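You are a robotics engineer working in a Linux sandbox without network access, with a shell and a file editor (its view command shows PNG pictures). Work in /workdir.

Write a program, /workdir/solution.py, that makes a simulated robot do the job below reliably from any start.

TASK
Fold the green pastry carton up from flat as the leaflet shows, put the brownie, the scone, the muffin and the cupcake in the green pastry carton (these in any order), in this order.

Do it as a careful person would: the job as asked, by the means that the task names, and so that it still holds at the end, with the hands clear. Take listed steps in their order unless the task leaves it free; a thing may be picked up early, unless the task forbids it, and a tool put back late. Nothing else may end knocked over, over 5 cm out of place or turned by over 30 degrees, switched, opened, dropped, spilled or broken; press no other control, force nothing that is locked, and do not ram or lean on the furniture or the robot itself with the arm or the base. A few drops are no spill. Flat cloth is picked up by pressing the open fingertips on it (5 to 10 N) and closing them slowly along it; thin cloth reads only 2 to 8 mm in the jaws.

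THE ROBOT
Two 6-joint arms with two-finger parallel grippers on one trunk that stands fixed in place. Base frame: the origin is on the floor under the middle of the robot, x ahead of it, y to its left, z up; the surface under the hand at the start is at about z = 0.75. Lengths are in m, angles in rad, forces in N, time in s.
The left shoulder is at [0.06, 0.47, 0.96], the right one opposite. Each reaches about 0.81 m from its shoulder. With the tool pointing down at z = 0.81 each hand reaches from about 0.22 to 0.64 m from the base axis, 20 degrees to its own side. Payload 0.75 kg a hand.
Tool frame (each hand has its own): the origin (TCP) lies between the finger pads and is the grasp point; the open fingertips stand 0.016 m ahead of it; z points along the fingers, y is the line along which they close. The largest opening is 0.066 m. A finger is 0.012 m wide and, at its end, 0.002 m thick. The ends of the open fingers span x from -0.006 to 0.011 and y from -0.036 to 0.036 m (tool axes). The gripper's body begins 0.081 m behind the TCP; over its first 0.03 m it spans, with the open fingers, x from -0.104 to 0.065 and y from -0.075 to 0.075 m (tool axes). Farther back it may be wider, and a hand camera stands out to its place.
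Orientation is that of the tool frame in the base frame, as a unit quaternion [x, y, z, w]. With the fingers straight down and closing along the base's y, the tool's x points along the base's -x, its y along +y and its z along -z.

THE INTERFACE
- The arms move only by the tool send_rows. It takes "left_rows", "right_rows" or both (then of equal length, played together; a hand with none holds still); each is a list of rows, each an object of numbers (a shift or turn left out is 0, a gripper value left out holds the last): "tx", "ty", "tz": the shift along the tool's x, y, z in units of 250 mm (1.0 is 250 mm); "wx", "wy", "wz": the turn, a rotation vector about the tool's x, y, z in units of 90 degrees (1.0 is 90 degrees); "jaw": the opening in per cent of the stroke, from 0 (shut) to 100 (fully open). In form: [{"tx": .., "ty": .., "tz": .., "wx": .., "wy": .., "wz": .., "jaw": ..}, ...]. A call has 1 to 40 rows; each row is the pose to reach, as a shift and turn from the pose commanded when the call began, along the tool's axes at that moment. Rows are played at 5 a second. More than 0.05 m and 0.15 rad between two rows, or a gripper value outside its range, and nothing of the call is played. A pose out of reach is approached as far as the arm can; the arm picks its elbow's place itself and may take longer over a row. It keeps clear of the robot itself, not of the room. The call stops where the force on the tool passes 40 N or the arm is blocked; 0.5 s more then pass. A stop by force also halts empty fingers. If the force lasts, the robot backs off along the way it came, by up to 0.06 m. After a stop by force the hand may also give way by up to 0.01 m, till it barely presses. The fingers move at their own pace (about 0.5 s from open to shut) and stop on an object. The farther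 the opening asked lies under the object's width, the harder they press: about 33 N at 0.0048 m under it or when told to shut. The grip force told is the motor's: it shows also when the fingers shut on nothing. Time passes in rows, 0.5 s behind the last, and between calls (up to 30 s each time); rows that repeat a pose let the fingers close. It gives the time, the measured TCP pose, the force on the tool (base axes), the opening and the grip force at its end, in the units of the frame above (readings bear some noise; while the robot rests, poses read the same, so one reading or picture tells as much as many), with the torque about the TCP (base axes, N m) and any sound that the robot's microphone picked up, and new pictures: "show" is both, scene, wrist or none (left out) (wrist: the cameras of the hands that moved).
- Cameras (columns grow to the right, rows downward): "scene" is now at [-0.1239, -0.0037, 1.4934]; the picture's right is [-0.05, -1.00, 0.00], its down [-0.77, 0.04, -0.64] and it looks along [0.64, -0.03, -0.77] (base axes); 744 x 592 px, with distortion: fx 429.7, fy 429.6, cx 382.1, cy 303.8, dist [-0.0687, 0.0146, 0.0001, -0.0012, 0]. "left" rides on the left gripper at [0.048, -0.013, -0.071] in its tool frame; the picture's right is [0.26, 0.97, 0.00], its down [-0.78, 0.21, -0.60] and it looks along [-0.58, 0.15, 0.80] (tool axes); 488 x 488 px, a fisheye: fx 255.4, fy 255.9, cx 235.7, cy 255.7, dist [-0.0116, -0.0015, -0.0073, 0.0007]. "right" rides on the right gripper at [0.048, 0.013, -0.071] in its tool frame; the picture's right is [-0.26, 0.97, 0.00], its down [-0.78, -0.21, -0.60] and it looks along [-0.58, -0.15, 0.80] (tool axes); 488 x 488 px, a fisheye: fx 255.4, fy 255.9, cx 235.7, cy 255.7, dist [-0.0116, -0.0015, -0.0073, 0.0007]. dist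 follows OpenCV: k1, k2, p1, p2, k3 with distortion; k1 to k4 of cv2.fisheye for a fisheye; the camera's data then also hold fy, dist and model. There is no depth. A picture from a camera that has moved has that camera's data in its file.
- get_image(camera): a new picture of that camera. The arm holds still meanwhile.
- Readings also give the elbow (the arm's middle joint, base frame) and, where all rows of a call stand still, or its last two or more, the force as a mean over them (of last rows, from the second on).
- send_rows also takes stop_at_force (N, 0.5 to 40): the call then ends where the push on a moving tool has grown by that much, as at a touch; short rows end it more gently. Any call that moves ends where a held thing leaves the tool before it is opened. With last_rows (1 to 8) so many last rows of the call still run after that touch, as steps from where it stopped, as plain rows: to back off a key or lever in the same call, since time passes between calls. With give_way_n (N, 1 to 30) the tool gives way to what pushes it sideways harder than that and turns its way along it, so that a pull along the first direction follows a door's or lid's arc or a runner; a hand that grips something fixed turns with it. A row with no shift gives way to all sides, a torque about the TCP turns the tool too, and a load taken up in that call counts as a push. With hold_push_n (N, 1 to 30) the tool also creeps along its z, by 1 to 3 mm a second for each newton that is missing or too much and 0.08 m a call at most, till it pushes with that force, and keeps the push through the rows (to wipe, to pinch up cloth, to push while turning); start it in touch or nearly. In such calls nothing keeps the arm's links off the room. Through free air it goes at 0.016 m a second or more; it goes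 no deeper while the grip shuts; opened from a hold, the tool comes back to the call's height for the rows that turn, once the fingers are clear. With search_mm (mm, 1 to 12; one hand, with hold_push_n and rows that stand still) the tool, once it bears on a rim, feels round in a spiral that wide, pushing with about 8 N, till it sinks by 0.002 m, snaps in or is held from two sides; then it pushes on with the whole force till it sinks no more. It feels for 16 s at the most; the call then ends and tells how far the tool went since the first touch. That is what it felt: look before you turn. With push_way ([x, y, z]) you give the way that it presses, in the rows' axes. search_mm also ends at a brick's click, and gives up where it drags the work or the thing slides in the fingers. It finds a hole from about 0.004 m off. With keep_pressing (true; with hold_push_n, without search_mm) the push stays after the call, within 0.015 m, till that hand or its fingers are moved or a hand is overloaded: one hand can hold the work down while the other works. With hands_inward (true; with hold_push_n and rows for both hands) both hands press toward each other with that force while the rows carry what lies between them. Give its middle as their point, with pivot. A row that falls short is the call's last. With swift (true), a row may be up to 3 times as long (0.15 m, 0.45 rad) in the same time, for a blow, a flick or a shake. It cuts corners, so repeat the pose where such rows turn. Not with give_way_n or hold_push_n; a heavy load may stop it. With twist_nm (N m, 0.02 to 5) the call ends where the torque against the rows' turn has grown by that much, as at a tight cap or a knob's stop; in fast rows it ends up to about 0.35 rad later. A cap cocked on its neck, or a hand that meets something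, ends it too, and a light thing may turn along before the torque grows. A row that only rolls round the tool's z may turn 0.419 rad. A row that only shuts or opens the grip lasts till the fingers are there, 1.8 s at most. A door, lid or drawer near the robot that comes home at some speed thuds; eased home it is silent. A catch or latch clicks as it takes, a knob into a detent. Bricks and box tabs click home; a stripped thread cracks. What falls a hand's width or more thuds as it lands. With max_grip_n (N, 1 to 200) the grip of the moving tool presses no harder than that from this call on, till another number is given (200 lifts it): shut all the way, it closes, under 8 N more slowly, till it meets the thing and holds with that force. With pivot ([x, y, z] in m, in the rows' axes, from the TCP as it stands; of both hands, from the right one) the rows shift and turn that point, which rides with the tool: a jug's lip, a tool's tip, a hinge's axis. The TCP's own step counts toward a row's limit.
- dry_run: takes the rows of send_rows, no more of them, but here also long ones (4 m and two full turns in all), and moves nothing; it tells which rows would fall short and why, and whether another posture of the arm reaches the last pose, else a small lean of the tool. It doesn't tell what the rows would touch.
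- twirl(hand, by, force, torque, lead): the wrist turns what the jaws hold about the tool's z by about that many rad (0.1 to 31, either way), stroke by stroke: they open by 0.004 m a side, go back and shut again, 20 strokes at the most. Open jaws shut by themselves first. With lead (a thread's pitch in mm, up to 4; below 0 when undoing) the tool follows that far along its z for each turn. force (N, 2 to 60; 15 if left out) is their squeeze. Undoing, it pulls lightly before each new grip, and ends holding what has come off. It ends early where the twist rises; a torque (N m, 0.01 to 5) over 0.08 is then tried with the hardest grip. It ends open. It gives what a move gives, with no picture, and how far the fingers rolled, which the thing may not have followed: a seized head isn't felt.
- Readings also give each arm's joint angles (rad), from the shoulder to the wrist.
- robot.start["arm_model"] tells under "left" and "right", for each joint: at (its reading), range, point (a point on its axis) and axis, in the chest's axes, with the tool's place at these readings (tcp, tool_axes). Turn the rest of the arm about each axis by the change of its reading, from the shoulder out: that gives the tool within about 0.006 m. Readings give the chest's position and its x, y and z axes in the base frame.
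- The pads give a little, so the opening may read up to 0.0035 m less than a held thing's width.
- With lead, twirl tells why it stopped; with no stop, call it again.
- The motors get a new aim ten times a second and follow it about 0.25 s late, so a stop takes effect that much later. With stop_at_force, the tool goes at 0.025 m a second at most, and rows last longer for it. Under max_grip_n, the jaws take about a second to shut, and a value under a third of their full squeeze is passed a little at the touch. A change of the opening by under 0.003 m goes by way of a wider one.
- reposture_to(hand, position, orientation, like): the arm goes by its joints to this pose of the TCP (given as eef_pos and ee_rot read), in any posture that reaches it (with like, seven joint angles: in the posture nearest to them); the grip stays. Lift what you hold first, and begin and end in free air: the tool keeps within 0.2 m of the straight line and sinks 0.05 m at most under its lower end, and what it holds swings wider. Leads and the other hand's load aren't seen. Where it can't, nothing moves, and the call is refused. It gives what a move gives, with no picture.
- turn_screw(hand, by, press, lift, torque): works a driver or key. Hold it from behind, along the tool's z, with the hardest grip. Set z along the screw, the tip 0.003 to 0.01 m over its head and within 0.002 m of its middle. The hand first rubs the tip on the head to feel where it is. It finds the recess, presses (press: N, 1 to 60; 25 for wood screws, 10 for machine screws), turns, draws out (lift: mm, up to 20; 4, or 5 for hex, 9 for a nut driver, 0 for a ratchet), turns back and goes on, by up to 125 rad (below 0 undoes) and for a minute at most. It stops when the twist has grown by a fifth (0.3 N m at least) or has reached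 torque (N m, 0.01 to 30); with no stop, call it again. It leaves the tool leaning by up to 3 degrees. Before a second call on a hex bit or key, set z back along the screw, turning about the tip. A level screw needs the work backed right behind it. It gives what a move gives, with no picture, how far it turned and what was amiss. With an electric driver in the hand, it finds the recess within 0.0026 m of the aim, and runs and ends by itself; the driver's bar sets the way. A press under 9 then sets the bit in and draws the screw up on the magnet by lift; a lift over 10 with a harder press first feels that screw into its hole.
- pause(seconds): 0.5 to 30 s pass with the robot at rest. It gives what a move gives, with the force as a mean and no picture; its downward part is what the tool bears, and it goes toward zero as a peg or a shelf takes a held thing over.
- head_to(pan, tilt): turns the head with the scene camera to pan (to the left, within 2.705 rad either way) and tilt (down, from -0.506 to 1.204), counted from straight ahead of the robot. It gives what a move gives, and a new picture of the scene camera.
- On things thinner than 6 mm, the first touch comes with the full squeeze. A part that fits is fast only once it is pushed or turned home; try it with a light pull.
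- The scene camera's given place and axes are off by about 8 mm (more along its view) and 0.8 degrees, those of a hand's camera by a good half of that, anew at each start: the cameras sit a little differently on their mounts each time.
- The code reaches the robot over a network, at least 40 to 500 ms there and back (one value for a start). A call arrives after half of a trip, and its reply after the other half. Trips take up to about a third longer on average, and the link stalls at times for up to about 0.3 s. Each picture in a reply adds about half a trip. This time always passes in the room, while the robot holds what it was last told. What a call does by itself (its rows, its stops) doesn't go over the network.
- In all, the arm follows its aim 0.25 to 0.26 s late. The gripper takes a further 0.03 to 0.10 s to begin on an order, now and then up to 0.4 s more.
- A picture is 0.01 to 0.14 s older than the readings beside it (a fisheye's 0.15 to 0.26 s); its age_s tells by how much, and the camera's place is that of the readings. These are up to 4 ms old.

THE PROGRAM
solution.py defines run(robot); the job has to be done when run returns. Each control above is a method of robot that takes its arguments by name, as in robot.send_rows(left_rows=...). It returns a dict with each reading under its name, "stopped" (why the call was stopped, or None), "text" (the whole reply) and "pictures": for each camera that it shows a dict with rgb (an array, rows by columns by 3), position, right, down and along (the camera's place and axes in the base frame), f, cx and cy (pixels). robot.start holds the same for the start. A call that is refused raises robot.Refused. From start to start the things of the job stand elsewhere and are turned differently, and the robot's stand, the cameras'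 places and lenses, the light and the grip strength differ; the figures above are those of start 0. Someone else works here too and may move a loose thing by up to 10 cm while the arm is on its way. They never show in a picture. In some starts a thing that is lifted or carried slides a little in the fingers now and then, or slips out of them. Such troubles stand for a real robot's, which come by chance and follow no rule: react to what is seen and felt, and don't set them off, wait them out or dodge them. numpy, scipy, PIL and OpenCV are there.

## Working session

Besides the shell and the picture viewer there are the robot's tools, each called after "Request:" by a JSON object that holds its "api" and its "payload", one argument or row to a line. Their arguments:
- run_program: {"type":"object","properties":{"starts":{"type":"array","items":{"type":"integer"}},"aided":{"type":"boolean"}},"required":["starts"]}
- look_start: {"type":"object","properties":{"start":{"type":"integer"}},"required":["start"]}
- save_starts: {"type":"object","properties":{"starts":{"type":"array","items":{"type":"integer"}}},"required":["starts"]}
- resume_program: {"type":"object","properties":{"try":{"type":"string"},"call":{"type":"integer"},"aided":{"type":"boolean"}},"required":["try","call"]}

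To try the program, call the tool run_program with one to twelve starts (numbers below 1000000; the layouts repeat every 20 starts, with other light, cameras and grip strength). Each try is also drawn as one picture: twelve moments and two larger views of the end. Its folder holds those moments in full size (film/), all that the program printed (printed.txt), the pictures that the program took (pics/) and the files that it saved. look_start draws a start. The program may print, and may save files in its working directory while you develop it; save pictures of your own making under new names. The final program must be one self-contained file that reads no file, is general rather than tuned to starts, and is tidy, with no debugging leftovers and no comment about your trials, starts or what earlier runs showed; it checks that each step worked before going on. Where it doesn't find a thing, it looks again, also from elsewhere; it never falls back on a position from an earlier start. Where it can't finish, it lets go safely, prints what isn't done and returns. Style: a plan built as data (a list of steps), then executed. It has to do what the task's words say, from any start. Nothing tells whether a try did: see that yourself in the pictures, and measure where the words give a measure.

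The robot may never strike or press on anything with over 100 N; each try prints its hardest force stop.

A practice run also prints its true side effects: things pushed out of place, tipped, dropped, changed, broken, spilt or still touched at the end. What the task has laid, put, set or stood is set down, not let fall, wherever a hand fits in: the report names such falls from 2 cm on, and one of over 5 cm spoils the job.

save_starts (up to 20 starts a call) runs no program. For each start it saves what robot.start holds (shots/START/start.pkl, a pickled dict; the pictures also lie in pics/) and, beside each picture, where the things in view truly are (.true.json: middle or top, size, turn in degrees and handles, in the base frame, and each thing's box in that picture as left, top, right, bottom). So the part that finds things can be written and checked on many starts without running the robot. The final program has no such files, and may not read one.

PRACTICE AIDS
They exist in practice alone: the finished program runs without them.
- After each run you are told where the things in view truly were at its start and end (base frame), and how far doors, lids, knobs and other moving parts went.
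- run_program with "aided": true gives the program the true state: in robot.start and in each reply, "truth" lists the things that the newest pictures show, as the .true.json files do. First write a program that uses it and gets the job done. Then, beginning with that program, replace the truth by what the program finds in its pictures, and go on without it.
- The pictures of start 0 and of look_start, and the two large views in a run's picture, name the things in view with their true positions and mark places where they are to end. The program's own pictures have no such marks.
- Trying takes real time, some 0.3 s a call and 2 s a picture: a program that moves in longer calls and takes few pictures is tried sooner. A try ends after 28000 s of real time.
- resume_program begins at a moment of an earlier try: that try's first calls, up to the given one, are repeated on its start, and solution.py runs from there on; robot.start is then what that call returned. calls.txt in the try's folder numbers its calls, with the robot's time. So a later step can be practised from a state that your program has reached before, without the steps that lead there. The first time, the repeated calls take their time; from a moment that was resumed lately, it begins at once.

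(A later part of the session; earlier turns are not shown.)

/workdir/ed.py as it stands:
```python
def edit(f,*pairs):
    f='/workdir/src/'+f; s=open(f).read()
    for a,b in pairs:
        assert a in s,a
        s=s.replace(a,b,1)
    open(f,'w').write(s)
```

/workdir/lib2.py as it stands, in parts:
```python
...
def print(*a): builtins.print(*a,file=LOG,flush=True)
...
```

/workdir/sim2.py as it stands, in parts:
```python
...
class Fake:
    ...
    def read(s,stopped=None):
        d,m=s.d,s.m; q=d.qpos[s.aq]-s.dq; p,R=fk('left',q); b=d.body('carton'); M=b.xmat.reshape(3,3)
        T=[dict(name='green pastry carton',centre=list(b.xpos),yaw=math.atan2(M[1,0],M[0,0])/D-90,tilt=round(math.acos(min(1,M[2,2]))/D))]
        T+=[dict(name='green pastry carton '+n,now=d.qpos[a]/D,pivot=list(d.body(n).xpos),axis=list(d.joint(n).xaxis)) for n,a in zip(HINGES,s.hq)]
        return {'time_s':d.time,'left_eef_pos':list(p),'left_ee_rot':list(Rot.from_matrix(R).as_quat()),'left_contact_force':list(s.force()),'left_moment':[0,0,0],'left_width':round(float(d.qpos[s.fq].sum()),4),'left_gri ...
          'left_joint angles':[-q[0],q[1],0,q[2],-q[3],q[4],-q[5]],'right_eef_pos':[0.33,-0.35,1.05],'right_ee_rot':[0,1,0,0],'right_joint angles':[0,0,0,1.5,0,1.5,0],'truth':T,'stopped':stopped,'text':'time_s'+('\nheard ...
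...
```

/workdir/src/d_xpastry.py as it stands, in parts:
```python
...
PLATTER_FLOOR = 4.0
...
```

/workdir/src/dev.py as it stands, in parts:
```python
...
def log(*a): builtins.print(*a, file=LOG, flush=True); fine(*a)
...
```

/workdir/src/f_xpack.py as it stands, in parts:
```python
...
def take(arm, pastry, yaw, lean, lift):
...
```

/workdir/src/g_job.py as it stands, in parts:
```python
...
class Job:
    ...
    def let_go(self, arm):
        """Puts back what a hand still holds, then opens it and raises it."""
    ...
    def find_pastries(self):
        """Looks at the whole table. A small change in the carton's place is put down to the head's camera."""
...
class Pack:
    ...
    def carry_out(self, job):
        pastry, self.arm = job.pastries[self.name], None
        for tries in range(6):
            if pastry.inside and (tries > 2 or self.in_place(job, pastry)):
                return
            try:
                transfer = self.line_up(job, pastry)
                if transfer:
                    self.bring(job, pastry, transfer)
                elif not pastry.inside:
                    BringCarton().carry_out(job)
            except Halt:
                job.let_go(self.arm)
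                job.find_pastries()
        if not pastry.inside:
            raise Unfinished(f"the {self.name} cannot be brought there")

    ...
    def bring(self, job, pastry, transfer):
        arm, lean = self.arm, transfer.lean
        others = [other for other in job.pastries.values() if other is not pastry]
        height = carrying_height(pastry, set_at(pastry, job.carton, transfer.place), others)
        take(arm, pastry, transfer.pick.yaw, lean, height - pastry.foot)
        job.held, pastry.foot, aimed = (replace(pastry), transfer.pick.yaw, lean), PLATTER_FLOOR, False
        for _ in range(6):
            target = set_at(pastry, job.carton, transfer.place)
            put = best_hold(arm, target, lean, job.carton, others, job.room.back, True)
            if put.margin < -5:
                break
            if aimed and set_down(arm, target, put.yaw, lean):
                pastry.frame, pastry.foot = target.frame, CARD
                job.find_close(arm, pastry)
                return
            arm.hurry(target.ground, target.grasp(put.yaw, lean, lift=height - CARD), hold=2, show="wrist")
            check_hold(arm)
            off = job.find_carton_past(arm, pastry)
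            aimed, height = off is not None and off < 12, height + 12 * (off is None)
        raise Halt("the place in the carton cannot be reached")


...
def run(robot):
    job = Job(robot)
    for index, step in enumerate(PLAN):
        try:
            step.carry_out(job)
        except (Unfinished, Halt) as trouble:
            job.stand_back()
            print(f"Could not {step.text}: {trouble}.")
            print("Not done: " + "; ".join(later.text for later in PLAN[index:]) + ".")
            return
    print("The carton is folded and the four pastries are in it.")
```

Request:
{"api": "run_program", "payload": {
  "starts": [102,104,105,106,112,115,116,119],
  "aided": true
}}

```text
start 102: the program ran to its end; ended at 1276 s after 482 calls; force stops 2, the hardest at 40 N; side effects: none; picture: runs/067_start102/film.png
truly, at the start (base frame, m): green pastry carton middle [0.285, 0.171, 0.751], turned -86.0 degrees; brownie middle [0.352, -0.206, 0.767], turned -102.0 degrees; green pastry carton inside top [0.289, 0.171, 0.752], turned -86.0 degrees; scone middle [0.264, -0.187, 0.77], turned -92.0 degrees; muffin middle [0.284, -0.099, 0.776], turned -87.0 degrees; cupcake middle [0.372, -0.118, 0.78], turned -97.0 degrees; green pastry carton right back ear middle [0.374, 0.052, 0.751], turned to 0.0 degrees (shut 90.0, open 0.0); green pastry carton right outer wall middle [0.294, 0.049, 0.751], turned to 0.0 degrees (shut 90.0, open 0.0); green pastry carton back wall middle [0.367, 0.177, 0.751], turned to 0.0 degrees (shut 90.0, open 0.0); green pastry carton right wall top middle [0.296, 0.026, 0.751], turned to 0.0 degrees (shut 90.0, open 0.0); green pastry carton right inner wall middle [0.297, 0.003, 0.751],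 turned to 0.0 degrees (shut 90.0, open 0.0); steel platter middle [0.318, -0.153, 0.755], turned -102.0 degrees; green pastry carton right front ear middle [0.214, 0.04, 0.751], turned to 0.0 degrees (shut 90.0, open 0.0); green pastry carton front wall middle [0.203, 0.164, 0.751], turned to 0.0 degrees (shut 90.0, open 0.0); open cake box middle [0.528, 0.155, 0.784], turned -94.0 degrees; order card middle [0.5, 0.0, 0.75], turned -88.0 degrees
truly, at the end (base frame, m): green pastry carton middle [0.305, 0.069, 0.751], turned -89.0 degrees; brownie middle [0.28, 0.027, 0.765], turned -179.0 degrees; green pastry carton inside top [0.309, 0.069, 0.752], turned -89.0 degrees; scone middle [0.336, 0.028, 0.768], turned -132.0 degrees; muffin middle [0.335, 0.111, 0.774], turned -17.0 degrees; cupcake middle [0.285, 0.112, 0.778], turned -137.0 degrees; pastry carton leaflet middle [0.317, 0.591, 0.883], turned -85.0 degrees; sponge middle [0.53, -0.37, 0.766]; open cake box middle [0.524, 0.41, 0.784], turned -87.0 degrees; left open cake box left dust flap middle [0.643, 0.494, 0.804], turned to 61.6 degrees (shut 89.0, open 0.0); top green box blank tuck flap middle [0.549, 0.71, 0.758], turned to -0.0 degrees (shut 90.0, open 0.0); green box blank tuck flap middle [0.549, 0.71, 0.757], turned to 0.0 degrees (shut 90.0, open 0.0); marker pen middle [0.53, -0.27, 0.759], turned -2.0 degrees; green box blank tuck flap middle [0.545, 0.72, 0.754], turned to 0.0 degrees (shut 90.0, open 0.0); green box blank tuck flap middle [0.546, 0.721, 0.753], turned to 0.0 degrees (shut 90.0, open 0.0); left open cake box lid middle [0.638, 0.416, 0.787], turned to -120.0 degrees (shut 90.0, open -25.0)
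truly, parts that move: green pastry carton right back ear turns from 90 (shut) to 0 (open) degrees: 0 at the start, -22.8 to 159.4 on the way, 89.5 at the end; green pastry carton right outer wall turns from 90 (shut) to 0 (open) degrees: 0 at the start, -0.2 to 121.8 on the way, 89.4 at the end; green pastry carton back wall turns from 90 (shut) to 0 (open) degrees: 0 at the start, 0 to 152.2 on the way, 88.8 at the end; green pastry carton right wall top turns from 90 (shut) to 0 (open) degrees: 0 at the start, 0 to 104.3 on the way, 88 at the end; green pastry carton right inner wall turns from 90 (shut) to 0 (open) degrees: 0 at the start, -0.1 to 107.8 on the way, 92.5 at the end; green pastry carton right front ear turns from 90 (shut) to 0 (open) degrees: 0 at the start, -30.2 to 159.5 on the way, 89.5 at the end; green pastry carton front wall turns from 90 (shut) to 0 (open) degrees: 0 at the start, 0 to 154.2 on the way, 84.9 at the end; green pastry carton left back ear turns from 90 (shut) to 0 (open) degrees: 0 at the start, -23.4 to 157.5 on the way, 89.5 at the end

start 104: the program ran to its end; ended at 1026 s after 413 calls; force stops 2, the hardest at 49 N; side effects: none; picture: runs/067_start104/film.png
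truly, at the start (base frame, m): green pastry carton middle [0.315, 0.169, 0.751], turned -88.0 degrees; brownie middle [0.382, -0.163, 0.767], turned -82.0 degrees; green pastry carton inside top [0.319, 0.169, 0.752], turned -88.0 degrees; scone middle [0.293, -0.176, 0.77], turned -72.0 degrees; muffin middle [0.281, -0.087, 0.776], turned -67.0 degrees; cupcake middle [0.37, -0.074, 0.78], turned -77.0 degrees; green pastry carton back wall middle [0.397, 0.171, 0.751], turned to 0.0 degrees (shut 90.0, open 0.0); green pastry carton left back ear middle [0.392, 0.296, 0.751], turned to 0.0 degrees (shut 90.0, open 0.0); green pastry carton left outer wall middle [0.311, 0.29, 0.751], turned to 0.0 degrees (shut 90.0, open 0.0); open cake box middle [0.528, 0.205, 0.784], turned -94.0 degrees; green pastry carton left wall top middle [0.31, 0.314, 0.751], turned to 0.0 degrees (shut 90.0, open 0.0); green pastry carton front wall middle [0.233, 0.166, 0.751], turned to 0.0 degrees (shut 90.0, open 0.0); steel platter middle [0.332, -0.125, 0.755], turned -82.0 degrees; green pastry carton left inner wall middle [0.31, 0.337, 0.751], turned to 0.0 degrees (shut 90.0, open 0.0); green pastry carton right back ear middle [0.399, 0.046, 0.751], turned to 0.0 degrees (shut 90.0, open 0.0); green pastry carton right outer wall middle [0.318, 0.047, 0.751], turned to 0.0 degrees (shut 90.0, open 0.0)
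truly, at the end (base frame, m): green pastry carton middle [0.283, 0.088, 0.751], turned -91.0 degrees; brownie middle [0.315, 0.044, 0.765], turned -91.0 degrees; green pastry carton inside top [0.287, 0.088, 0.752], turned -91.0 degrees; scone middle [0.26, 0.047, 0.768], turned -120.0 degrees; muffin middle [0.267, 0.132, 0.774], turned 4.0 degrees; cupcake middle [0.314, 0.129, 0.778], turned -17.0 degrees; pastry carton leaflet middle [0.314, 0.681, 0.883], turned -87.0 degrees; open cake box middle [0.524, 0.46, 0.784], turned -87.0 degrees; sponge middle [0.53, -0.32, 0.766]; left open cake box left dust flap middle [0.643, 0.544, 0.804], turned to 61.6 degrees (shut 89.0, open 0.0); left open cake box lid middle [0.638, 0.466, 0.787], turned to -120.0 degrees (shut 90.0, open -25.0); green pastry carton left wall top middle [0.285, 0.187, 0.793], turned to 87.3 degrees (shut 90.0, open 0.0); left open cake box right dust flap middle [0.651, 0.387, 0.804], turned to 57.6 degrees (shut 89.0, open 0.0); green pastry carton left outer wall middle [0.285, 0.189, 0.772], turned to 89.4 degrees (shut 90.0, open 0.0)
truly, parts that move: green pastry carton back wall turns from 90 (shut) to 0 (open) degrees: 0 at the start, 0 to 153.3 on the way, 88.9 at the end; green pastry carton left back ear turns from 90 (shut) to 0 (open) degrees: 0 at the start, -38.5 to 156.6 on the way, 89.5 at the end; green pastry carton left outer wall turns from 90 (shut) to 0 (open) degrees: 0 at the start, -3.3 to 119.4 on the way, 89.4 at the end; green pastry carton left wall top turns from 90 (shut) to 0 (open) degrees: 0 at the start, -0.3 to 87.9 on the way, 87.3 at the end; green pastry carton front wall turns from 90 (shut) to 0 (open) degrees: 0 at the start, 0 to 155.1 on the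 way, 85.1 at the end; green pastry carton left inner wall turns from 90 (shut) to 0 (open) degrees: 0 at the start, 0 to 115.1 on the way, 92.8 at the end; green pastry carton right back ear turns from 90 (shut) to 0 (open) degrees: 0 at the start, -38.6 to 145.4 on the way, 89.5 at the end; green pastry carton right outer wall turns from 90 (shut) to 0 (open) degrees: 0 at the start, -0.1 to 115.3 on the way, 89.4 at the end

start 105: the program ran to its end; ended at 1029 s after 459 calls; force stops 4, the hardest at 40 N; side effects: none; picture: runs/067_start105/film.png
truly, at the start (base frame, m): green pastry carton middle [0.336, 0.135, 0.751], turned -88.0 degrees; brownie middle [0.438, -0.238, 0.767], turned -81.0 degrees; green pastry carton inside top [0.34, 0.135, 0.752], turned -88.0 degrees; scone middle [0.349, -0.252, 0.77], turned -71.0 degrees; muffin middle [0.335, -0.163, 0.776], turned -66.0 degrees; cupcake middle [0.424, -0.149, 0.78], turned -76.0 degrees; sponge middle [0.58, -0.37, 0.766]; marker pen middle [0.58, -0.27, 0.759], turned -2.0 degrees; steel platter middle [0.386, -0.2, 0.755], turned -81.0 degrees; green pastry carton right front ear middle [0.26, 0.007, 0.751], turned to 0.0 degrees (shut 90.0, open 0.0); green pastry carton right outer wall middle [0.34, 0.013, 0.751], turned to 0.0 degrees (shut 90.0, open 0.0); green pastry carton right wall top middle [0.341, -0.01, 0.751], turned to 0.0 degrees (shut 90.0, open 0.0); ink pad middle [0.549, -0.155, 0.757], turned -90.0 degrees; green pastry carton right inner wall middle [0.342, -0.033, 0.751], turned to 0.0 degrees (shut 90.0, open 0.0); green pastry carton front wall middle [0.254, 0.132, 0.751], turned to 0.0 degrees (shut 90.0, open 0.0); green pastry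 carton right back ear middle [0.421, 0.013, 0.751], turned to 0.0 degrees (shut 90.0, open 0.0)
truly, at the end (base frame, m): green pastry carton middle [0.296, 0.023, 0.751], turned -92.0 degrees; brownie middle [0.271, 0.064, 0.765], turned -92.0 degrees; green pastry carton inside top [0.3, 0.023, 0.752], turned -92.0 degrees; scone middle [0.326, 0.064, 0.768], turned -110.0 degrees; muffin middle [0.33, -0.022, 0.774], turned -104.0 degrees; cupcake middle [0.272, -0.02, 0.778], turned -129.0 degrees; pastry carton leaflet middle [0.374, 0.617, 0.883], turned -87.0 degrees; open cake box middle [0.574, 0.41, 0.784], turned -87.0 degrees; sponge middle [0.58, -0.37, 0.766]; steel platter middle [0.386, -0.2, 0.755], turned -81.0 degrees; left open cake box left dust flap middle [0.693, 0.495, 0.804], turned to 61.6 degrees (shut 89.0, open 0.0)
truly, parts that move: green pastry carton right front ear turns from 90 (shut) to 0 (open) degrees: 0 at the start, -29.7 to 146.5 on the way, 89.5 at the end; green pastry carton right outer wall turns from 90 (shut) to 0 (open) degrees: 0 at the start, -0.1 to 118 on the way, 89.3 at the end; green pastry carton right wall top turns from 90 (shut) to 0 (open) degrees: 0 at the start, -0.1 to 94.7 on the way, 86.4 at the end; green pastry carton right inner wall turns from 90 (shut) to 0 (open) degrees: 0 at the start, -0.1 to 106 on the way, 92.6 at the end; green pastry carton front wall turns from 90 (shut) to 0 (open) degrees: 0 at the start, -0.2 to 153.5 on the way, 88.7 at the end; green pastry carton right back ear turns from 90 (shut) to 0 (open) degrees: 0 at the start, -32.3 to 145.5 on the way, 89.5 at the end; green pastry carton back wall turns from 90 (shut) to 0 (open) degrees: 0 at the start, 0 to 153.6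 on the way, 88.5 at the end; green pastry carton left front ear turns from 90 (shut) to 0 (open) degrees: 0 at the start, -30.8 to 146.5 on the way, 89.5 at the end

start 106: the program ran to its end; ended at 1116 s after 475 calls; force stops 2, the hardest at 44 N; side effects: none; picture: runs/067_start106/film.png
truly, at the start (base frame, m): green pastry carton middle [0.317, 0.182, 0.751], turned -103.0 degrees; brownie middle [0.385, -0.158, 0.767], turned -81.0 degrees; green pastry carton inside top [0.321, 0.181, 0.752], turned -103.0 degrees; scone middle [0.296, -0.173, 0.77], turned -71.0 degrees; muffin middle [0.281, -0.084, 0.776], turned -66.0 degrees; cupcake middle [0.37, -0.07, 0.78], turned -76.0 degrees; green pastry carton right outer wall middle [0.289, 0.063, 0.751], turned to 0.0 degrees (shut 90.0, open 0.0); green pastry carton back wall middle [0.397, 0.163, 0.751], turned to 0.0 degrees (shut 90.0, open 0.0); green pastry carton right back ear middle [0.367, 0.042, 0.751], turned to 0.0 degrees (shut 90.0, open 0.0); green pastry carton right wall top middle [0.284, 0.04, 0.751], turned to 0.0 degrees (shut 90.0, open 0.0); green pastry carton right inner wall middle [0.279, 0.018, 0.751], turned to 0.0 degrees (shut 90.0, open 0.0); green pastry carton front wall middle [0.237, 0.201, 0.751], turned to 0.0 degrees (shut 90.0, open 0.0); green pastry carton right front ear middle [0.21, 0.079, 0.751], turned to 0.0 degrees (shut 90.0, open 0.0); steel platter middle [0.333, -0.121, 0.755], turned -81.0 degrees; green pastry carton left outer wall middle [0.345, 0.301, 0.751], turned to 0.0 degrees (shut 90.0, open 0.0); order card middle [0.5, 0.05, 0.75], turned -88.0 degrees
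truly, at the end (base frame, m): green pastry carton middle [0.282, 0.103, 0.751], turned -91.0 degrees; brownie middle [0.31, 0.06, 0.765], turned -90.0 degrees; green pastry carton inside top [0.286, 0.103, 0.752], turned -91.0 degrees; scone middle [0.257, 0.062, 0.768], turned -119.0 degrees; muffin middle [0.26, 0.145, 0.774], turned 6.0 degrees; cupcake middle [0.312, 0.145, 0.778], turned -25.0 degrees; pastry carton leaflet middle [0.335, 0.647, 0.883], turned -88.0 degrees; open cake box middle [0.524, 0.46, 0.784], turned -87.0 degrees; sponge middle [0.53, -0.32, 0.766]; left open cake box left dust flap middle [0.643, 0.545, 0.804], turned to 61.6 degrees (shut 89.0, open 0.0); green pastry carton left wall top middle [0.284, 0.202, 0.793], turned to 88.3 degrees (shut 90.0, open 0.0); left open cake box lid middle [0.637, 0.466, 0.787], turned to -120.0 degrees (shut 90.0, open -25.0); green pastry carton left outer wall middle [0.284, 0.204, 0.772], turned to 89.3 degrees (shut 90.0, open 0.0); green pastry carton left inner wall middle [0.284, 0.199, 0.773], turned to 91.0 degrees (shut 90.0, open 0.0); green pastry carton left front ear middle [0.248, 0.202, 0.771], turned to 89.5 degrees (shut 90.0, open 0.0); left open cake box right dust flap middle [0.651, 0.387, 0.804], turned to 57.6 degrees (shut 89.0, open 0.0)
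truly, parts that move: green pastry carton right outer wall turns from 90 (shut) to 0 (open) degrees: 0 at the start, -0.1 to 117.7 on the way, 89.4 at the end; green pastry carton back wall turns from 90 (shut) to 0 (open) degrees: 0 at the start, 0 to 152.5 on the way, 88.5 at the end; green pastry carton right back ear turns from 90 (shut) to 0 (open) degrees: 0 at the start, -30.9 to 146.5 on the way, 89.5 at the end; green pastry carton right wall top turns from 90 (shut) to 0 (open) degrees: 0 at the start, 0 to 109.4 on the way, 87.9 at the end; green pastry carton right inner wall turns from 90 (shut) to 0 (open) degrees: 0 at the start, -0.1 to 106.6 on the way, 92.5 at the end; green pastry carton front wall turns from 90 (shut) to 0 (open) degrees: 0 at the start, 0 to 154.4 on the way, 88.5 at the end; green pastry carton right front ear turns from 90 (shut) to 0 (open) degrees: 0 at the start, -29.3 to 147.7 on the way, 89.5 at the end; green pastry carton left outer wall turns from 90 (shut) to 0 (open) degrees: 0 at the start, -2.6 to 119.2 on the way, 89.3 at the end

start 112: the program ran to its end; ended at 1008 s after 434 calls; force stops 5, the hardest at 47 N; side effects: none; picture: runs/067_start112/film.png
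truly, at the start (base frame, m): green pastry carton middle [0.384, 0.145, 0.751], turned -85.0 degrees; brownie middle [0.436, -0.225, 0.767], turned -79.0 degrees; green pastry carton inside top [0.388, 0.146, 0.752], turned -85.0 degrees; scone middle [0.347, -0.241, 0.77], turned -69.0 degrees; muffin middle [0.331, -0.153, 0.776], turned -64.0 degrees; cupcake middle [0.419, -0.136, 0.78], turned -74.0 degrees; green pastry carton back wall middle [0.466, 0.153, 0.751], turned to -0.0 degrees (shut 90.0, open 0.0); green pastry carton front wall middle [0.303, 0.138, 0.751], turned to 0.0 degrees (shut 90.0, open 0.0); green pastry carton left outer wall middle [0.373, 0.267, 0.751], turned to 0.0 degrees (shut 90.0, open 0.0); green pastry carton right outer wall middle [0.396, 0.024, 0.751], turned to 0.0 degrees (shut 90.0, open 0.0); green pastry carton left wall top middle [0.371, 0.29, 0.751], turned to 0.0 degrees (shut 90.0, open 0.0); green pastry carton left back ear middle [0.453, 0.277, 0.751], turned to 0.0 degrees (shut 90.0, open 0.0); green pastry carton left front ear middle [0.292, 0.262, 0.751], turned to 0.0 degrees (shut 90.0, open 0.0); green pastry carton right back ear middle [0.476, 0.029, 0.751], turned to 0.0 degrees (shut 90.0, open 0.0); green pastry carton right wall top middle [0.398, 0.001, 0.751], turned to 0.0 degrees (shut 90.0, open 0.0); green pastry carton right front ear middle [0.316, 0.014, 0.751], turned to 0.0 degrees (shut 90.0, open 0.0)
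truly, at the end (base frame, m): green pastry carton middle [0.311, 0.026, 0.751], turned -90.0 degrees; brownie middle [0.289, 0.069, 0.765], turned -90.0 degrees; green pastry carton inside top [0.315, 0.026, 0.752], turned -90.0 degrees; scone middle [0.338, 0.07, 0.768], turned -109.0 degrees; muffin middle [0.343, -0.013, 0.774], turned -103.0 degrees; cupcake middle [0.286, -0.014, 0.778], turned -124.0 degrees; pastry carton leaflet middle [0.347, 0.681, 0.883], turned -91.0 degrees; sponge middle [0.58, -0.37, 0.766]; open cake box middle [0.574, 0.41, 0.784], turned -87.0 degrees; steel platter middle [0.383, -0.189, 0.755], turned -79.0 degrees; left open cake box left dust flap middle [0.693, 0.494, 0.804], turned to 61.6 degrees (shut 89.0, open 0.0); marker pen middle [0.58, -0.27, 0.759], turned -2.0 degrees; top green box blank tuck flap middle [0.599, 0.71, 0.758], turned to -0.0 degrees (shut 90.0, open 0.0)
truly, parts that move: green pastry carton back wall turns from 90 (shut) to 0 (open) degrees: -0 at the start, -0 to 153.1 on the way, 89 at the end; green pastry carton front wall turns from 90 (shut) to 0 (open) degrees: 0 at the start, 0 to 156.2 on the way, 87.6 at the end; green pastry carton left outer wall turns from 90 (shut) to 0 (open) degrees: 0 at the start, -6.4 to 115.6 on the way, 89.4 at the end; green pastry carton right outer wall turns from 90 (shut) to 0 (open) degrees: 0 at the start, -0.1 to 118.9 on the way, 89.4 at the end; green pastry carton left wall top turns from 90 (shut) to 0 (open) degrees: 0 at the start, -0.8 to 95.7 on the way, 87.5 at the end; green pastry carton left back ear turns from 90 (shut) to 0 (open) degrees: 0 at the start, -32.5 to 150 on the way, 89.5 at the end; green pastry carton left front ear turns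 from 90 (shut) to 0 (open) degrees: 0 at the start, -51.7 to 150.3 on the way, 89.5 at the end; green pastry carton right back ear turns from 90 (shut) to 0 (open) degrees: 0 at the start, -32.4 to 151.9 on the way, 89.5 at the end

start 115: the program ran to its end; ended at 1064 s after 406 calls; force stops 2, the hardest at 43 N; side effects: none; picture: runs/067_start115/film.png
truly, at the start (base frame, m): green pastry carton middle [0.412, 0.254, 0.751], turned -76.0 degrees; brownie middle [0.479, -0.17, 0.767], turned -76.0 degrees; green pastry carton inside top [0.416, 0.255, 0.752], turned -76.0 degrees; scone middle [0.391, -0.192, 0.77], turned -66.0 degrees; muffin middle [0.37, -0.104, 0.776], turned -61.0 degrees; cupcake middle [0.457, -0.083, 0.78], turned -71.0 degrees; green pastry carton right front ear middle [0.364, 0.113, 0.751], turned to 0.0 degrees (shut 90.0, open 0.0); green pastry carton right outer wall middle [0.442, 0.135, 0.751], turned to 0.0 degrees (shut 90.0, open 0.0); green pastry carton right wall top middle [0.448, 0.113, 0.751], turned to 0.0 degrees (shut 90.0, open 0.0); green pastry carton right inner wall middle [0.453, 0.091, 0.751], turned to 0.0 degrees (shut 90.0, open 0.0); green pastry carton front wall middle [0.332, 0.233, 0.751], turned to 0.0 degrees (shut 90.0, open 0.0); steel platter middle [0.424, -0.137, 0.755], turned -76.0 degrees; green pastry carton right back ear middle [0.521, 0.152, 0.751], turned to 0.0 degrees (shut 90.0, open 0.0); green pastry carton back wall middle [0.491, 0.274, 0.751], turned to 0.0 degrees (shut 90.0, open 0.0); green pastry carton left front ear middle [0.303, 0.355, 0.751], turned to 0.0 degrees (shut 90.0, open 0.0); green pastry carton left outer wall middle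 [0.382, 0.372, 0.751], turned to 0.0 degrees (shut 90.0, open 0.0)
truly, at the end (base frame, m): green pastry carton middle [0.361, 0.084, 0.751], turned -89.0 degrees; brownie middle [0.337, 0.041, 0.765], turned 92.0 degrees; green pastry carton inside top [0.365, 0.084, 0.752], turned -89.0 degrees; scone middle [0.397, 0.041, 0.768], turned -105.0 degrees; muffin middle [0.338, 0.128, 0.774], turned 2.0 degrees; cupcake middle [0.395, 0.129, 0.778], turned -11.0 degrees; pastry carton leaflet middle [0.425, 0.704, 0.883], turned -88.0 degrees; open cake box middle [0.624, 0.46, 0.784], turned -87.0 degrees; green pastry carton left wall top middle [0.359, 0.182, 0.793], turned to 88.5 degrees (shut 90.0, open 0.0); sponge middle [0.63, -0.32, 0.766]
truly, parts that move: green pastry carton right front ear turns from 90 (shut) to 0 (open) degrees: 0 at the start, -32 to 149.2 on the way, 89.5 at the end; green pastry carton right outer wall turns from 90 (shut) to 0 (open) degrees: 0 at the start, -0.1 to 113.3 on the way, 89.4 at the end; green pastry carton right wall top turns from 90 (shut) to 0 (open) degrees: 0 at the start, -0.1 to 111.8 on the way, 88.5 at the end; green pastry carton right inner wall turns from 90 (shut) to 0 (open) degrees: 0 at the start, -0.2 to 107.9 on the way, 91.9 at the end; green pastry carton front wall turns from 90 (shut) to 0 (open) degrees: 0 at the start, 0 to 155.3 on the way, 88 at the end; green pastry carton right back ear turns from 90 (shut) to 0 (open) degrees: 0 at the start, -26.6 to 149.5 on the way, 89.5 at the end; green pastry carton back wall turns from 90 (shut) to 0 (open) degrees: 0 at the start, 0 to 152.5 on the way, 86.3 at the end; green pastry carton left front ear turns from 90 (shut) to 0 (open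) degrees: 0 at the start, -32.2 to 145.1 on the way, 89.5 at the end

start 116: the program ran to its end; ended at 1080 s after 419 calls; force stops 1, the hardest at 40 N; side effects: none; picture: runs/067_start116/film.png
truly, at the start (base frame, m): green pastry carton middle [0.34, 0.17, 0.751], turned -101.0 degrees; brownie middle [0.376, -0.239, 0.767], turned -82.0 degrees; green pastry carton inside top [0.344, 0.169, 0.752], turned -101.0 degrees; scone middle [0.287, -0.251, 0.77], turned -72.0 degrees; muffin middle [0.274, -0.162, 0.776], turned -67.0 degrees; cupcake middle [0.363, -0.15, 0.78], turned -77.0 degrees; steel platter middle [0.325, -0.201, 0.755], turned -82.0 degrees; ink pad middle [0.499, -0.205, 0.757], turned -90.0 degrees; green pastry carton right outer wall middle [0.316, 0.05, 0.751], turned to 0.0 degrees (shut 90.0, open 0.0); green pastry carton back wall middle [0.421, 0.153, 0.751], turned to 0.0 degrees (shut 90.0, open 0.0); green pastry carton front wall middle [0.26, 0.186, 0.751], turned to 0.0 degrees (shut 90.0, open 0.0); green pastry carton right wall top middle [0.311, 0.027, 0.751], turned to 0.0 degrees (shut 90.0, open 0.0); green pastry carton right back ear middle [0.394, 0.031, 0.751], turned to 0.0 degrees (shut 90.0, open 0.0); green pastry carton right front ear middle [0.237, 0.063, 0.751], turned to 0.0 degrees (shut 90.0, open 0.0); green pastry carton right inner wall middle [0.307, 0.005, 0.751], turned to 0.0 degrees (shut 90.0, open 0.0); order card middle [0.5, -0.05, 0.75], turned -88.0 degrees
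truly, at the end (base frame, m): green pastry carton middle [0.285, 0.014, 0.751], turned -91.0 degrees; brownie middle [0.314, 0.058, 0.765], turned 89.0 degrees; green pastry carton inside top [0.289, 0.014, 0.752], turned -91.0 degrees; scone middle [0.259, 0.06, 0.768], turned -122.0 degrees; muffin middle [0.314, -0.025, 0.774], turned -105.0 degrees; cupcake middle [0.261, -0.025, 0.778], turned -118.0 degrees; pastry carton leaflet middle [0.303, 0.576, 0.883], turned -91.0 degrees; sponge middle [0.53, -0.42, 0.766]; open cake box middle [0.524, 0.36, 0.784], turned -87.0 degrees; marker pen middle [0.53, -0.32, 0.759], turned -2.0 degrees; top green box blank tuck flap middle [0.549, 0.66, 0.758], turned to -0.0 degrees (shut 90.0, open 0.0); left open cake box left dust flap middle [0.643, 0.444, 0.804], turned to 61.6 degrees (shut 89.0, open 0.0); top green box blank left dust flap middle [0.622, 0.573, 0.758], turned to 0.0 degrees (shut 90.0, open 0.0); steel platter middle [0.325, -0.201, 0.755], turned -82.0 degrees; left open cake box lid middle [0.638, 0.366, 0.787], turned to -120.0 degrees (shut 90.0, open -25.0); top green box blank lid middle [0.619, 0.662, 0.758], turned to 0.0 degrees (shut 90.0, open 0.0)
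truly, parts that move: green pastry carton right outer wall turns from 90 (shut) to 0 (open) degrees: 0 at the start, -0.1 to 122.7 on the way, 89.4 at the end; green pastry carton back wall turns from 90 (shut) to 0 (open) degrees: 0 at the start, 0 to 151.6 on the way, 87 at the end; green pastry carton front wall turns from 90 (shut) to 0 (open) degrees: 0 at the start, 0 to 155.4 on the way, 86.5 at the end; green pastry carton right wall top turns from 90 (shut) to 0 (open) degrees: 0 at the start, 0 to 104.8 on the way, 88.2 at the end; green pastry carton right back ear turns from 90 (shut) to 0 (open) degrees: 0 at the start, -27.8 to 156.1 on the way, 89.5 at the end; green pastry carton right front ear turns from 90 (shut) to 0 (open) degrees: 0 at the start, -47.3 to 156.1 on the way, 89.5 at the end; green pastry carton right inner wall turns from 90 (shut) to 0 (open) degrees: 0 at the start, -0.1 to 104.3 on the way, 92.1 at the end; green pastry carton left outer wall turns from 90 (shut) to 0 (open) degrees: 0 at the start, -7.4 to 118.3 on the way, 89.4 at the end

start 119: the program ran to its end; ended at 1133 s after 416 calls; force stops 0; side effects: none; picture: runs/067_start119/film.png
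truly, at the start (base frame, m): green pastry carton middle [0.409, 0.267, 0.751], turned -90.0 degrees; brownie middle [0.432, -0.253, 0.767], turned -91.0 degrees; green pastry carton inside top [0.413, 0.267, 0.752], turned -90.0 degrees; scone middle [0.342, -0.251, 0.77], turned -81.0 degrees; muffin middle [0.344, -0.161, 0.776], turned -76.0 degrees; cupcake middle [0.434, -0.163, 0.78], turned -86.0 degrees; green pastry carton right front ear middle [0.328, 0.142, 0.751], turned to 0.0 degrees (shut 90.0, open 0.0); green pastry carton right wall top middle [0.408, 0.122, 0.751], turned to 0.0 degrees (shut 90.0, open 0.0); green pastry carton right inner wall middle [0.408, 0.099, 0.751], turned to 0.0 degrees (shut 90.0, open 0.0); green pastry carton right outer wall middle [0.408, 0.145, 0.751], turned to 0.0 degrees (shut 90.0, open 0.0); green pastry carton right back ear middle [0.489, 0.142, 0.751], turned to 0.0 degrees (shut 90.0, open 0.0); green pastry carton front wall middle [0.326, 0.267, 0.751], turned to 0.0 degrees (shut 90.0, open 0.0); green pastry carton back wall middle [0.491, 0.267, 0.751], turned to 0.0 degrees (shut 90.0, open 0.0); order card middle [0.55, 0.05, 0.75], turned -88.0 degrees; open cake box middle [0.578, 0.205, 0.784], turned -94.0 degrees; steel platter middle [0.388, -0.207, 0.755], turned -91.0 degrees
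truly, at the end (base frame, m): green pastry carton middle [0.303, 0.007, 0.751], turned -91.0 degrees; brownie middle [0.337, 0.047, 0.765], turned -171.0 degrees; green pastry carton inside top [0.307, 0.006, 0.752], turned -91.0 degrees; scone middle [0.333, -0.037, 0.768], turned -120.0 degrees; muffin middle [0.284, 0.048, 0.774], turned -106.0 degrees; cupcake middle [0.28, -0.036, 0.778], turned -137.0 degrees; pastry carton leaflet middle [0.371, 0.673, 0.883], turned -87.0 degrees; open cake box middle [0.574, 0.46, 0.784], turned -87.0 degrees; sponge middle [0.58, -0.32, 0.766]; steel platter middle [0.388, -0.207, 0.755], turned -91.0 degrees; left open cake box left dust flap middle [0.693, 0.544, 0.804], turned to 61.6 degrees (shut 89.0, open 0.0)
truly, parts that move: green pastry carton right front ear turns from 90 (shut) to 0 (open) degrees: 0 at the start, -40 to 154.1 on the way, 89.5 at the end; green pastry carton right wall top turns from 90 (shut) to 0 (open) degrees: 0 at the start, 0 to 101.3 on the way, 88 at the end; green pastry carton right inner wall turns from 90 (shut) to 0 (open) degrees: 0 at the start, 0 to 109.6 on the way, 92.2 at the end; green pastry carton right outer wall turns from 90 (shut) to 0 (open) degrees: 0 at the start, -0.2 to 116.6 on the way, 89.4 at the end; green pastry carton right back ear turns from 90 (shut) to 0 (open) degrees: 0 at the start, -27.3 to 153.9 on the way, 89.5 at the end; green pastry carton front wall turns from 90 (shut) to 0 (open) degrees: 0 at the start, 0 to 153.5 on the way, 87 at the end; green pastry carton back wall turns from 90 (shut) to 0 (open) degrees: 0 at the start, 0 to 153.6 on the way, 87.9 at the end; green pastry carton left front ear turns from 90 (shut) to 0 (open) degrees: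 0 at the start, -40.1 to 154.8 on the way, 89.5 at the end
```

```bash
cd /workdir; for s in 102 104 105 106 112 115 116 119; do echo "--- $s"; grep -h "FAILED\|Traceback" runs/067_start$s/log.txt; grep -c . runs/067_start$s/log.txt; python3 - $s <<'E'
import sys,re
L=open('/workdir/runs/067_start%s/log.txt'%sys.argv[1]).read().split('\n')
out=[];n=0;h=0;c=0
for l in L:
    if l.startswith(('==','end')):
        if out: out[-1]+=':%d%s%s'%(n,'h%d'%h*(h>0),'c%d'%c*(c>0))
        n=h=c=0; w=l.split()
        out.append(''.join(x[0] for x in w[1:] if x.isalpha() and x not in('the','real')))
    elif re.match(r' #\d+ t\d+ (Carry|Drag)',l): c+=1
    elif re.match(r' #\d+ t\d+ ',l): n+=1
    elif 'HALT' in l: h+=1
print(' '.join(out)); print([l for l in L if 'find_pastries' in l][-1][:330])
E
done
```

```text
--- 102
175
ffc:1 rbw:6h1c3 rfw:8h3c4 filbe:1c1 filfe:1c1 firbe:1c1 firfe:1c1 criw:6h1 rrew:3c1 cliw:3h1c1 rlew:2 sbwu:2 sfwu:2c1 rleoali:1 rreoali:1 scutp:1c1 pcic:6 pmic:5 psic:5 pbic:5 ctapaic:1 
 #482 t1275 find_pastries [] carton 289,64,1 cupcake [-17.  44.] true [-19.  43.] foot2 tilt0; muffin [34. 44.] true [31. 42.] foot2 tilt0; scone [ 35. -41.] true [ 31. -41.] foot2 tilt0; brownie [-18. -42.] true [-25. -42.] foot2 tilt0
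--- 104
148
ffc:1 rbw:6c1 rfw:6h2 filbe:1c1 filfe:1c1 firbe:1h1c1 firfe:1 criw:5h2 rrew:2 cliw:3h2c1 rlew:2 sbwu:2 sfwu:1c1 rleoali:1 rreoali:1 scutp:1c1 pcic:5 pmic:5 psic:6 pbic:5 ctapaic:1 
 #413 t1026 find_pastries [] carton 300,89,-1 cupcake [34. 46.] true [30. 41.] foot2 tilt0; muffin [-15.  44.] true [-17.  44.] foot2 tilt0; scone [-18. -40.] true [-23. -41.] foot2 tilt0; brownie [ 39. -42.] true [ 32. -44.] foot2 tilt0
--- 105
160
ffc:1 rbw:8h2c1 rfw:7h1c1 filbe:1h1c1 filfe:1 firbe:1 firfe:1 criw:6h2c1 rrew:2 cliw:4c1 rlew:2h1 sbwu:1 sfwu:2 rleoali:2 rreoali:1c1 scutp:1c1 pcic:6 pmic:5 psic:5 pbic:5 ctapaic:1 
 #459 t1029 find_pastries [] carton 308,34,-2 cupcake [-16. -44.] true [-22. -44.] foot2 tilt0; muffin [ 38. -43.] true [ 36. -44.] foot2 tilt0; scone [34. 41.] true [29. 42.] foot2 tilt0; brownie [-21.  39.] true [-26.  40.] foot2 tilt0
--- 106
168
ffc:1 rbw:8h1c5 rfw:6c2 filbe:1c1 filfe:1c1 firbe:1h1c1 firfe:1c1 criw:4h2 rrew:2 cliw:4h3c1 rlew:2 sbwu:1c1 sfwu:2 rleoali:1 rreoali:1c1 scutp:1c1 pcic:5 pmic:5 psic:6 pbic:5 ctapaic:1 
 #475 t1116 find_pastries [] carton 293,100,-1 cupcake [31. 44.] true [29. 42.] foot2 tilt0; muffin [-21.  41.] true [-23.  42.] foot2 tilt0; scone [-20. -40.] true [-25. -41.] foot2 tilt0; brownie [ 32. -41.] true [ 28. -43.] foot2 tilt0
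--- 112
154
ffc:1 rbw:7h1c1 rfw:7h2c1 filbe:1 filfe:1 firbe:1c1 firfe:1 criw:6h3 rrew:2 cliw:5h2 rlew:2h1 sbwu:1 sfwu:1 rleoali:1 rreoali:1 scutp:1c1 pcic:6 pmic:5 psic:6 pbic:6 ctapaic:1 
 #434 t1008 find_pastries [] carton 309,27,0 cupcake [-23. -41.] true [-25. -40.] foot2 tilt0; muffin [ 34. -40.] true [ 32. -39.] foot2 tilt0; scone [32. 45.] true [27. 44.] foot2 tilt0; brownie [-13.  45.] true [-22.  43.] foot2 tilt0
--- 115
145
ffc:1 rbw:7c1 rfw:6h1c1 filbe:1c1 filfe:1 firbe:1 firfe:1 criw:5h1 rrew:2h1 cliw:4h2c1 rlew:2 sbwu:1c1 sfwu:0 rleoali:1 rreoali:1 scutp:1c1 pcic:5 pmic:5 psic:6 pbic:6 ctapaic:1 
 #406 t1064 find_pastries [] carton 357,81,3 cupcake [39. 45.] true [35. 45.] foot2 tilt0; muffin [-20.  43.] true [-22.  45.] foot2 tilt0; scone [ 38. -45.] true [ 35. -43.] foot2 tilt0; brownie [-24. -43.] true [-25. -42.] foot2 tilt0
--- 116
153
ffc:1 rbw:8h1c5 rfw:6c2 filbe:1 filfe:1 firbe:1 firfe:1h1 criw:4h2 rrew:2 cliw:4h2c1 rlew:2 sbwu:1c1 sfwu:0 rleoali:1 rreoali:1 scutp:1c1 pcic:6 pmic:5 psic:5 pbic:5 ctapaic:1 
 #419 t1080 find_pastries [] carton 283,14,-1 cupcake [-21. -40.] true [-24. -40.] foot2 tilt0; muffin [ 29. -39.] true [ 29. -39.] foot2 tilt0; scone [-24.  46.] true [-26.  45.] foot2 tilt0; brownie [33. 44.] true [29. 44.] foot2 tilt0
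--- 119
147
ffc:1 rbw:7c2 rfw:6c1 filbe:1c1 filfe:1 firbe:1 firfe:1 criw:5h2 rrew:3 cliw:4c1 rlew:2 sbwu:1c1 sfwu:0 rleoali:2 rreoali:1 scutp:1c1 pcic:6 pmic:5 psic:5 pbic:5 ctapaic:1 
 #416 t1133 find_pastries [] carton 308,15,-1 cupcake [-18. -44.] true [-22. -43.] foot2 tilt0; muffin [-18.  41.] true [-20.  41.] foot2 tilt0; scone [ 38. -43.] true [ 31. -43.] foot2 tilt0; brownie [39. 41.] true [33. 41.] foot2 tilt0
```

View /workdir/runs/067_start102/film.png

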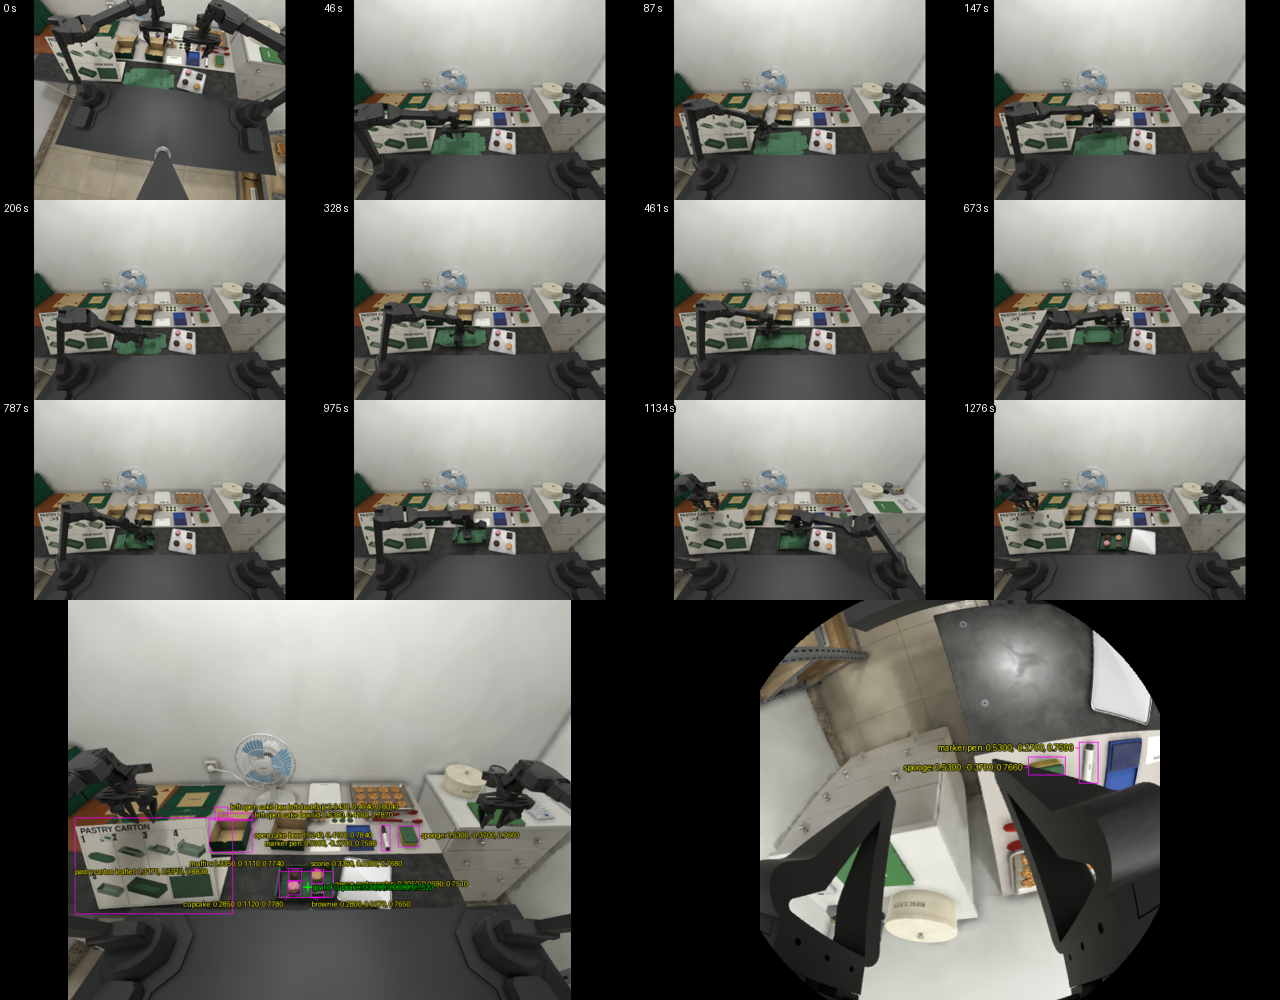

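```bash
cd /workdir; ls runs/067_start102 | grep -v pkl; ls runs/067_start102/film; cat runs/067_start102/printed.txt | head; grep -h "heard" runs/067_start*/log.txt | sed -E 's/#[0-9]+//' | sort | uniq -c; ls /workdir/*.png /workdir/v 2>/dev/null | head -30
```

```text
calls.txt
film
film.png
fine.txt
log.txt
pics
printed.txt
solution.py
00_0s.png
01_46s.png
02_87s.png
03_147s.png
04_206s.png
05_328s.png
06_461s.png
07_673s.png
08_787s.png
09_975s.png
10_1134s.png
11_1276s.png
     16   TEXT  ['heard: click, click']
/workdir/v:
a.png
b.png
log.txt
m0.png
m1.png
```

```bash
cd /workdir; cat src/[a-p]_*.py > solution.py; python3 -c "
import ast;ast.parse(open('solution.py').read())
import solution; print([s.text for s in solution.PLAN])"; grep -n "truth\|open(\|pickle\|print(\|start [0-9]\|trial" solution.py; grep -n "#" solution.py | grep -v -- "-----"; wc -l solution.py; python3 - <<'E'
from PIL import Image
import glob
im=Image.open('/workdir/runs/067_start102/film/11_1276s.png'); print(im.size)
w,h=im.size
im.crop((0,int(h*.52),int(w*.72),int(h*.82))).resize((1340,int(1340*(h*.3)/(w*.72))),Image.LANCZOS).save('/workdir/v/a.png')
E
```

```text
['find the flat carton', 'raise the back wall', 'raise the front wall', 'fold in the left back ear', 'fold in the left front ear', 'fold in the right back ear', 'fold in the right front ear', 'crease the right inner wall', 'raise the right end wall', 'crease the left inner wall', 'raise the left end wall', 'stand the back wall upright', 'stand the front wall upright', 'roll the left end over and lock it', 'roll the right end over and lock it', 'slide the carton up to the platter', 'put the cupcake in the carton', 'put the muffin in the carton', 'put the scone in the carton', 'put the brownie in the carton', 'check that all pastries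 are in the carton']
2338:            print(f"Could not {step.text}: {trouble}.")
2339:            print("Not done: " + "; ".join(later.text for later in PLAN[index:]) + ".")
2341:    print("The carton is folded and the four pastries are in it.")
214:        self.shift = np.zeros(3)  # from where a thing is taken to be to where this arm finds it
397:# Carton frame: u toward the back wall, v toward the left end, z up from the table.
404:# A panel's outline runs counter-clockwise, as (along its hinge, away from it).
405:# Each side of it is a fold, a plain edge, or a cut edge that shows the card's tan flutes.
650:GLOW = 0.35  # pixels by which blur spreads the green beyond the card
1126:# One finger (A) stands on the card and holds it down while the other (B) moves the flap.
1361:    # B's rise and its way inward
1397:    # (inward from the long wall, outward from the ear's hinge)
1434:    GIVE = 10  # of the arm, before the card moves
1738:# Turn of the tool, direction and size of its lean, and the camera's distance.
2341 solution.py
(640, 400)
```

View /workdir/v/a.png

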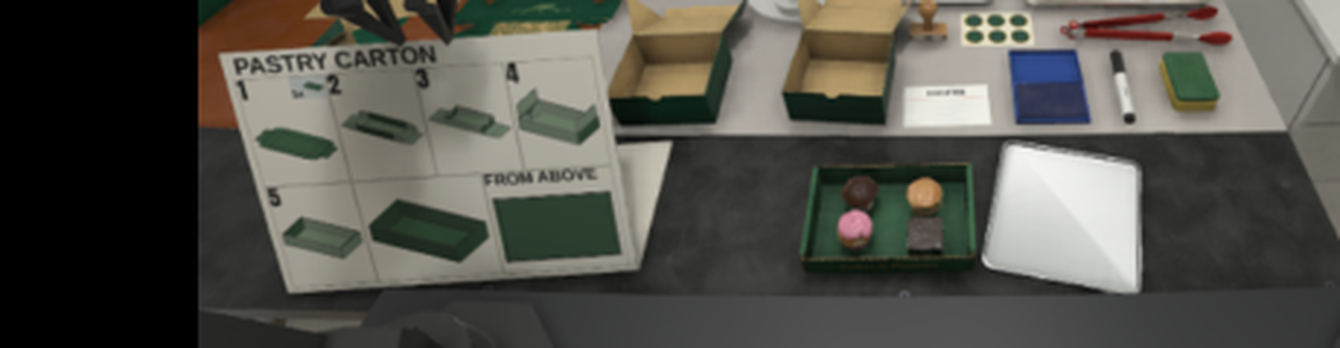

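```bash
cd /workdir; python3 - <<'E'
from ed import edit
edit('g_job.py',
('''        take(arm, pastry, transfer.pick.yaw, lean, height - pastry.foot)
        job.held, pastry.foot, aimed = (replace(pastry), transfer.pick.yaw, lean), PLATTER_FLOOR, False
''','''        job.held = replace(pastry), transfer.pick.yaw, lean
        take(arm, pastry, transfer.pick.yaw, lean, height - pastry.foot)
        pastry.foot, aimed = PLATTER_FLOOR, False
'''),
('''                job.let_go(self.arm)
                job.find_pastries()''','''                job.let_go(self.arm or job.arm)
                job.find_pastries()'''),
('''        except (Unfinished, Halt) as trouble:''','''        except (Unfinished, Halt, robot.Refused) as trouble:'''))
E
grep -h "find_close" runs/06[4-7]_*/log.txt | awk '{print $5}' | sort -n | tail -8; grep -H "find_close.*HALT\|take HALT\|set_down False\|set_down HALT\|find_carton_past None" runs/06[4-7]_*/log.txt | cut -c1-160; python3 - <<'E'
import glob,re
for f in sorted(glob.glob('/workdir/runs/06[2-7]_*/log.txt')):
    last=None; carry=False
    for l in open(f):
        if re.match(r' #\d+ t\d+ (Carry|Drag)',l): carry=True
        m=re.match(r'\s+at (-?\d+),(-?\d+),(-?\d+)',l)
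        if m:
            p=tuple(map(int,m.groups()))
            if last and not carry and abs(p[0]-last[0])+abs(p[1]-last[1])>45: print(f[14:-8],last,p,l.strip()[-60:])
            last=p; carry=False
E
```

```text
11.5
12.5
12.7
13.1
16.0
18.0
34.5
52.5
runs/064_start38/log.txt: #482 t1154 find_carton_past None w36.2 g4.9
runs/064_start38/log.txt: #483 t1157 find_carton_past None w36.0 g5.2
runs/064_start38/log.txt: #526 t1245 find_close right HALT brownie [-24. -42.] true [-21. -41.] foot2 tilt0
runs/066_start28/log.txt: #464 t1122 find_close right HALT brownie [ 103. -251.] true [  53. -177.] foot4 tilt0
runs/066_start28/log.txt: #483 t1154 find_close right HALT brownie [-24. -42.] true [-26. -41.] foot2 tilt0
```

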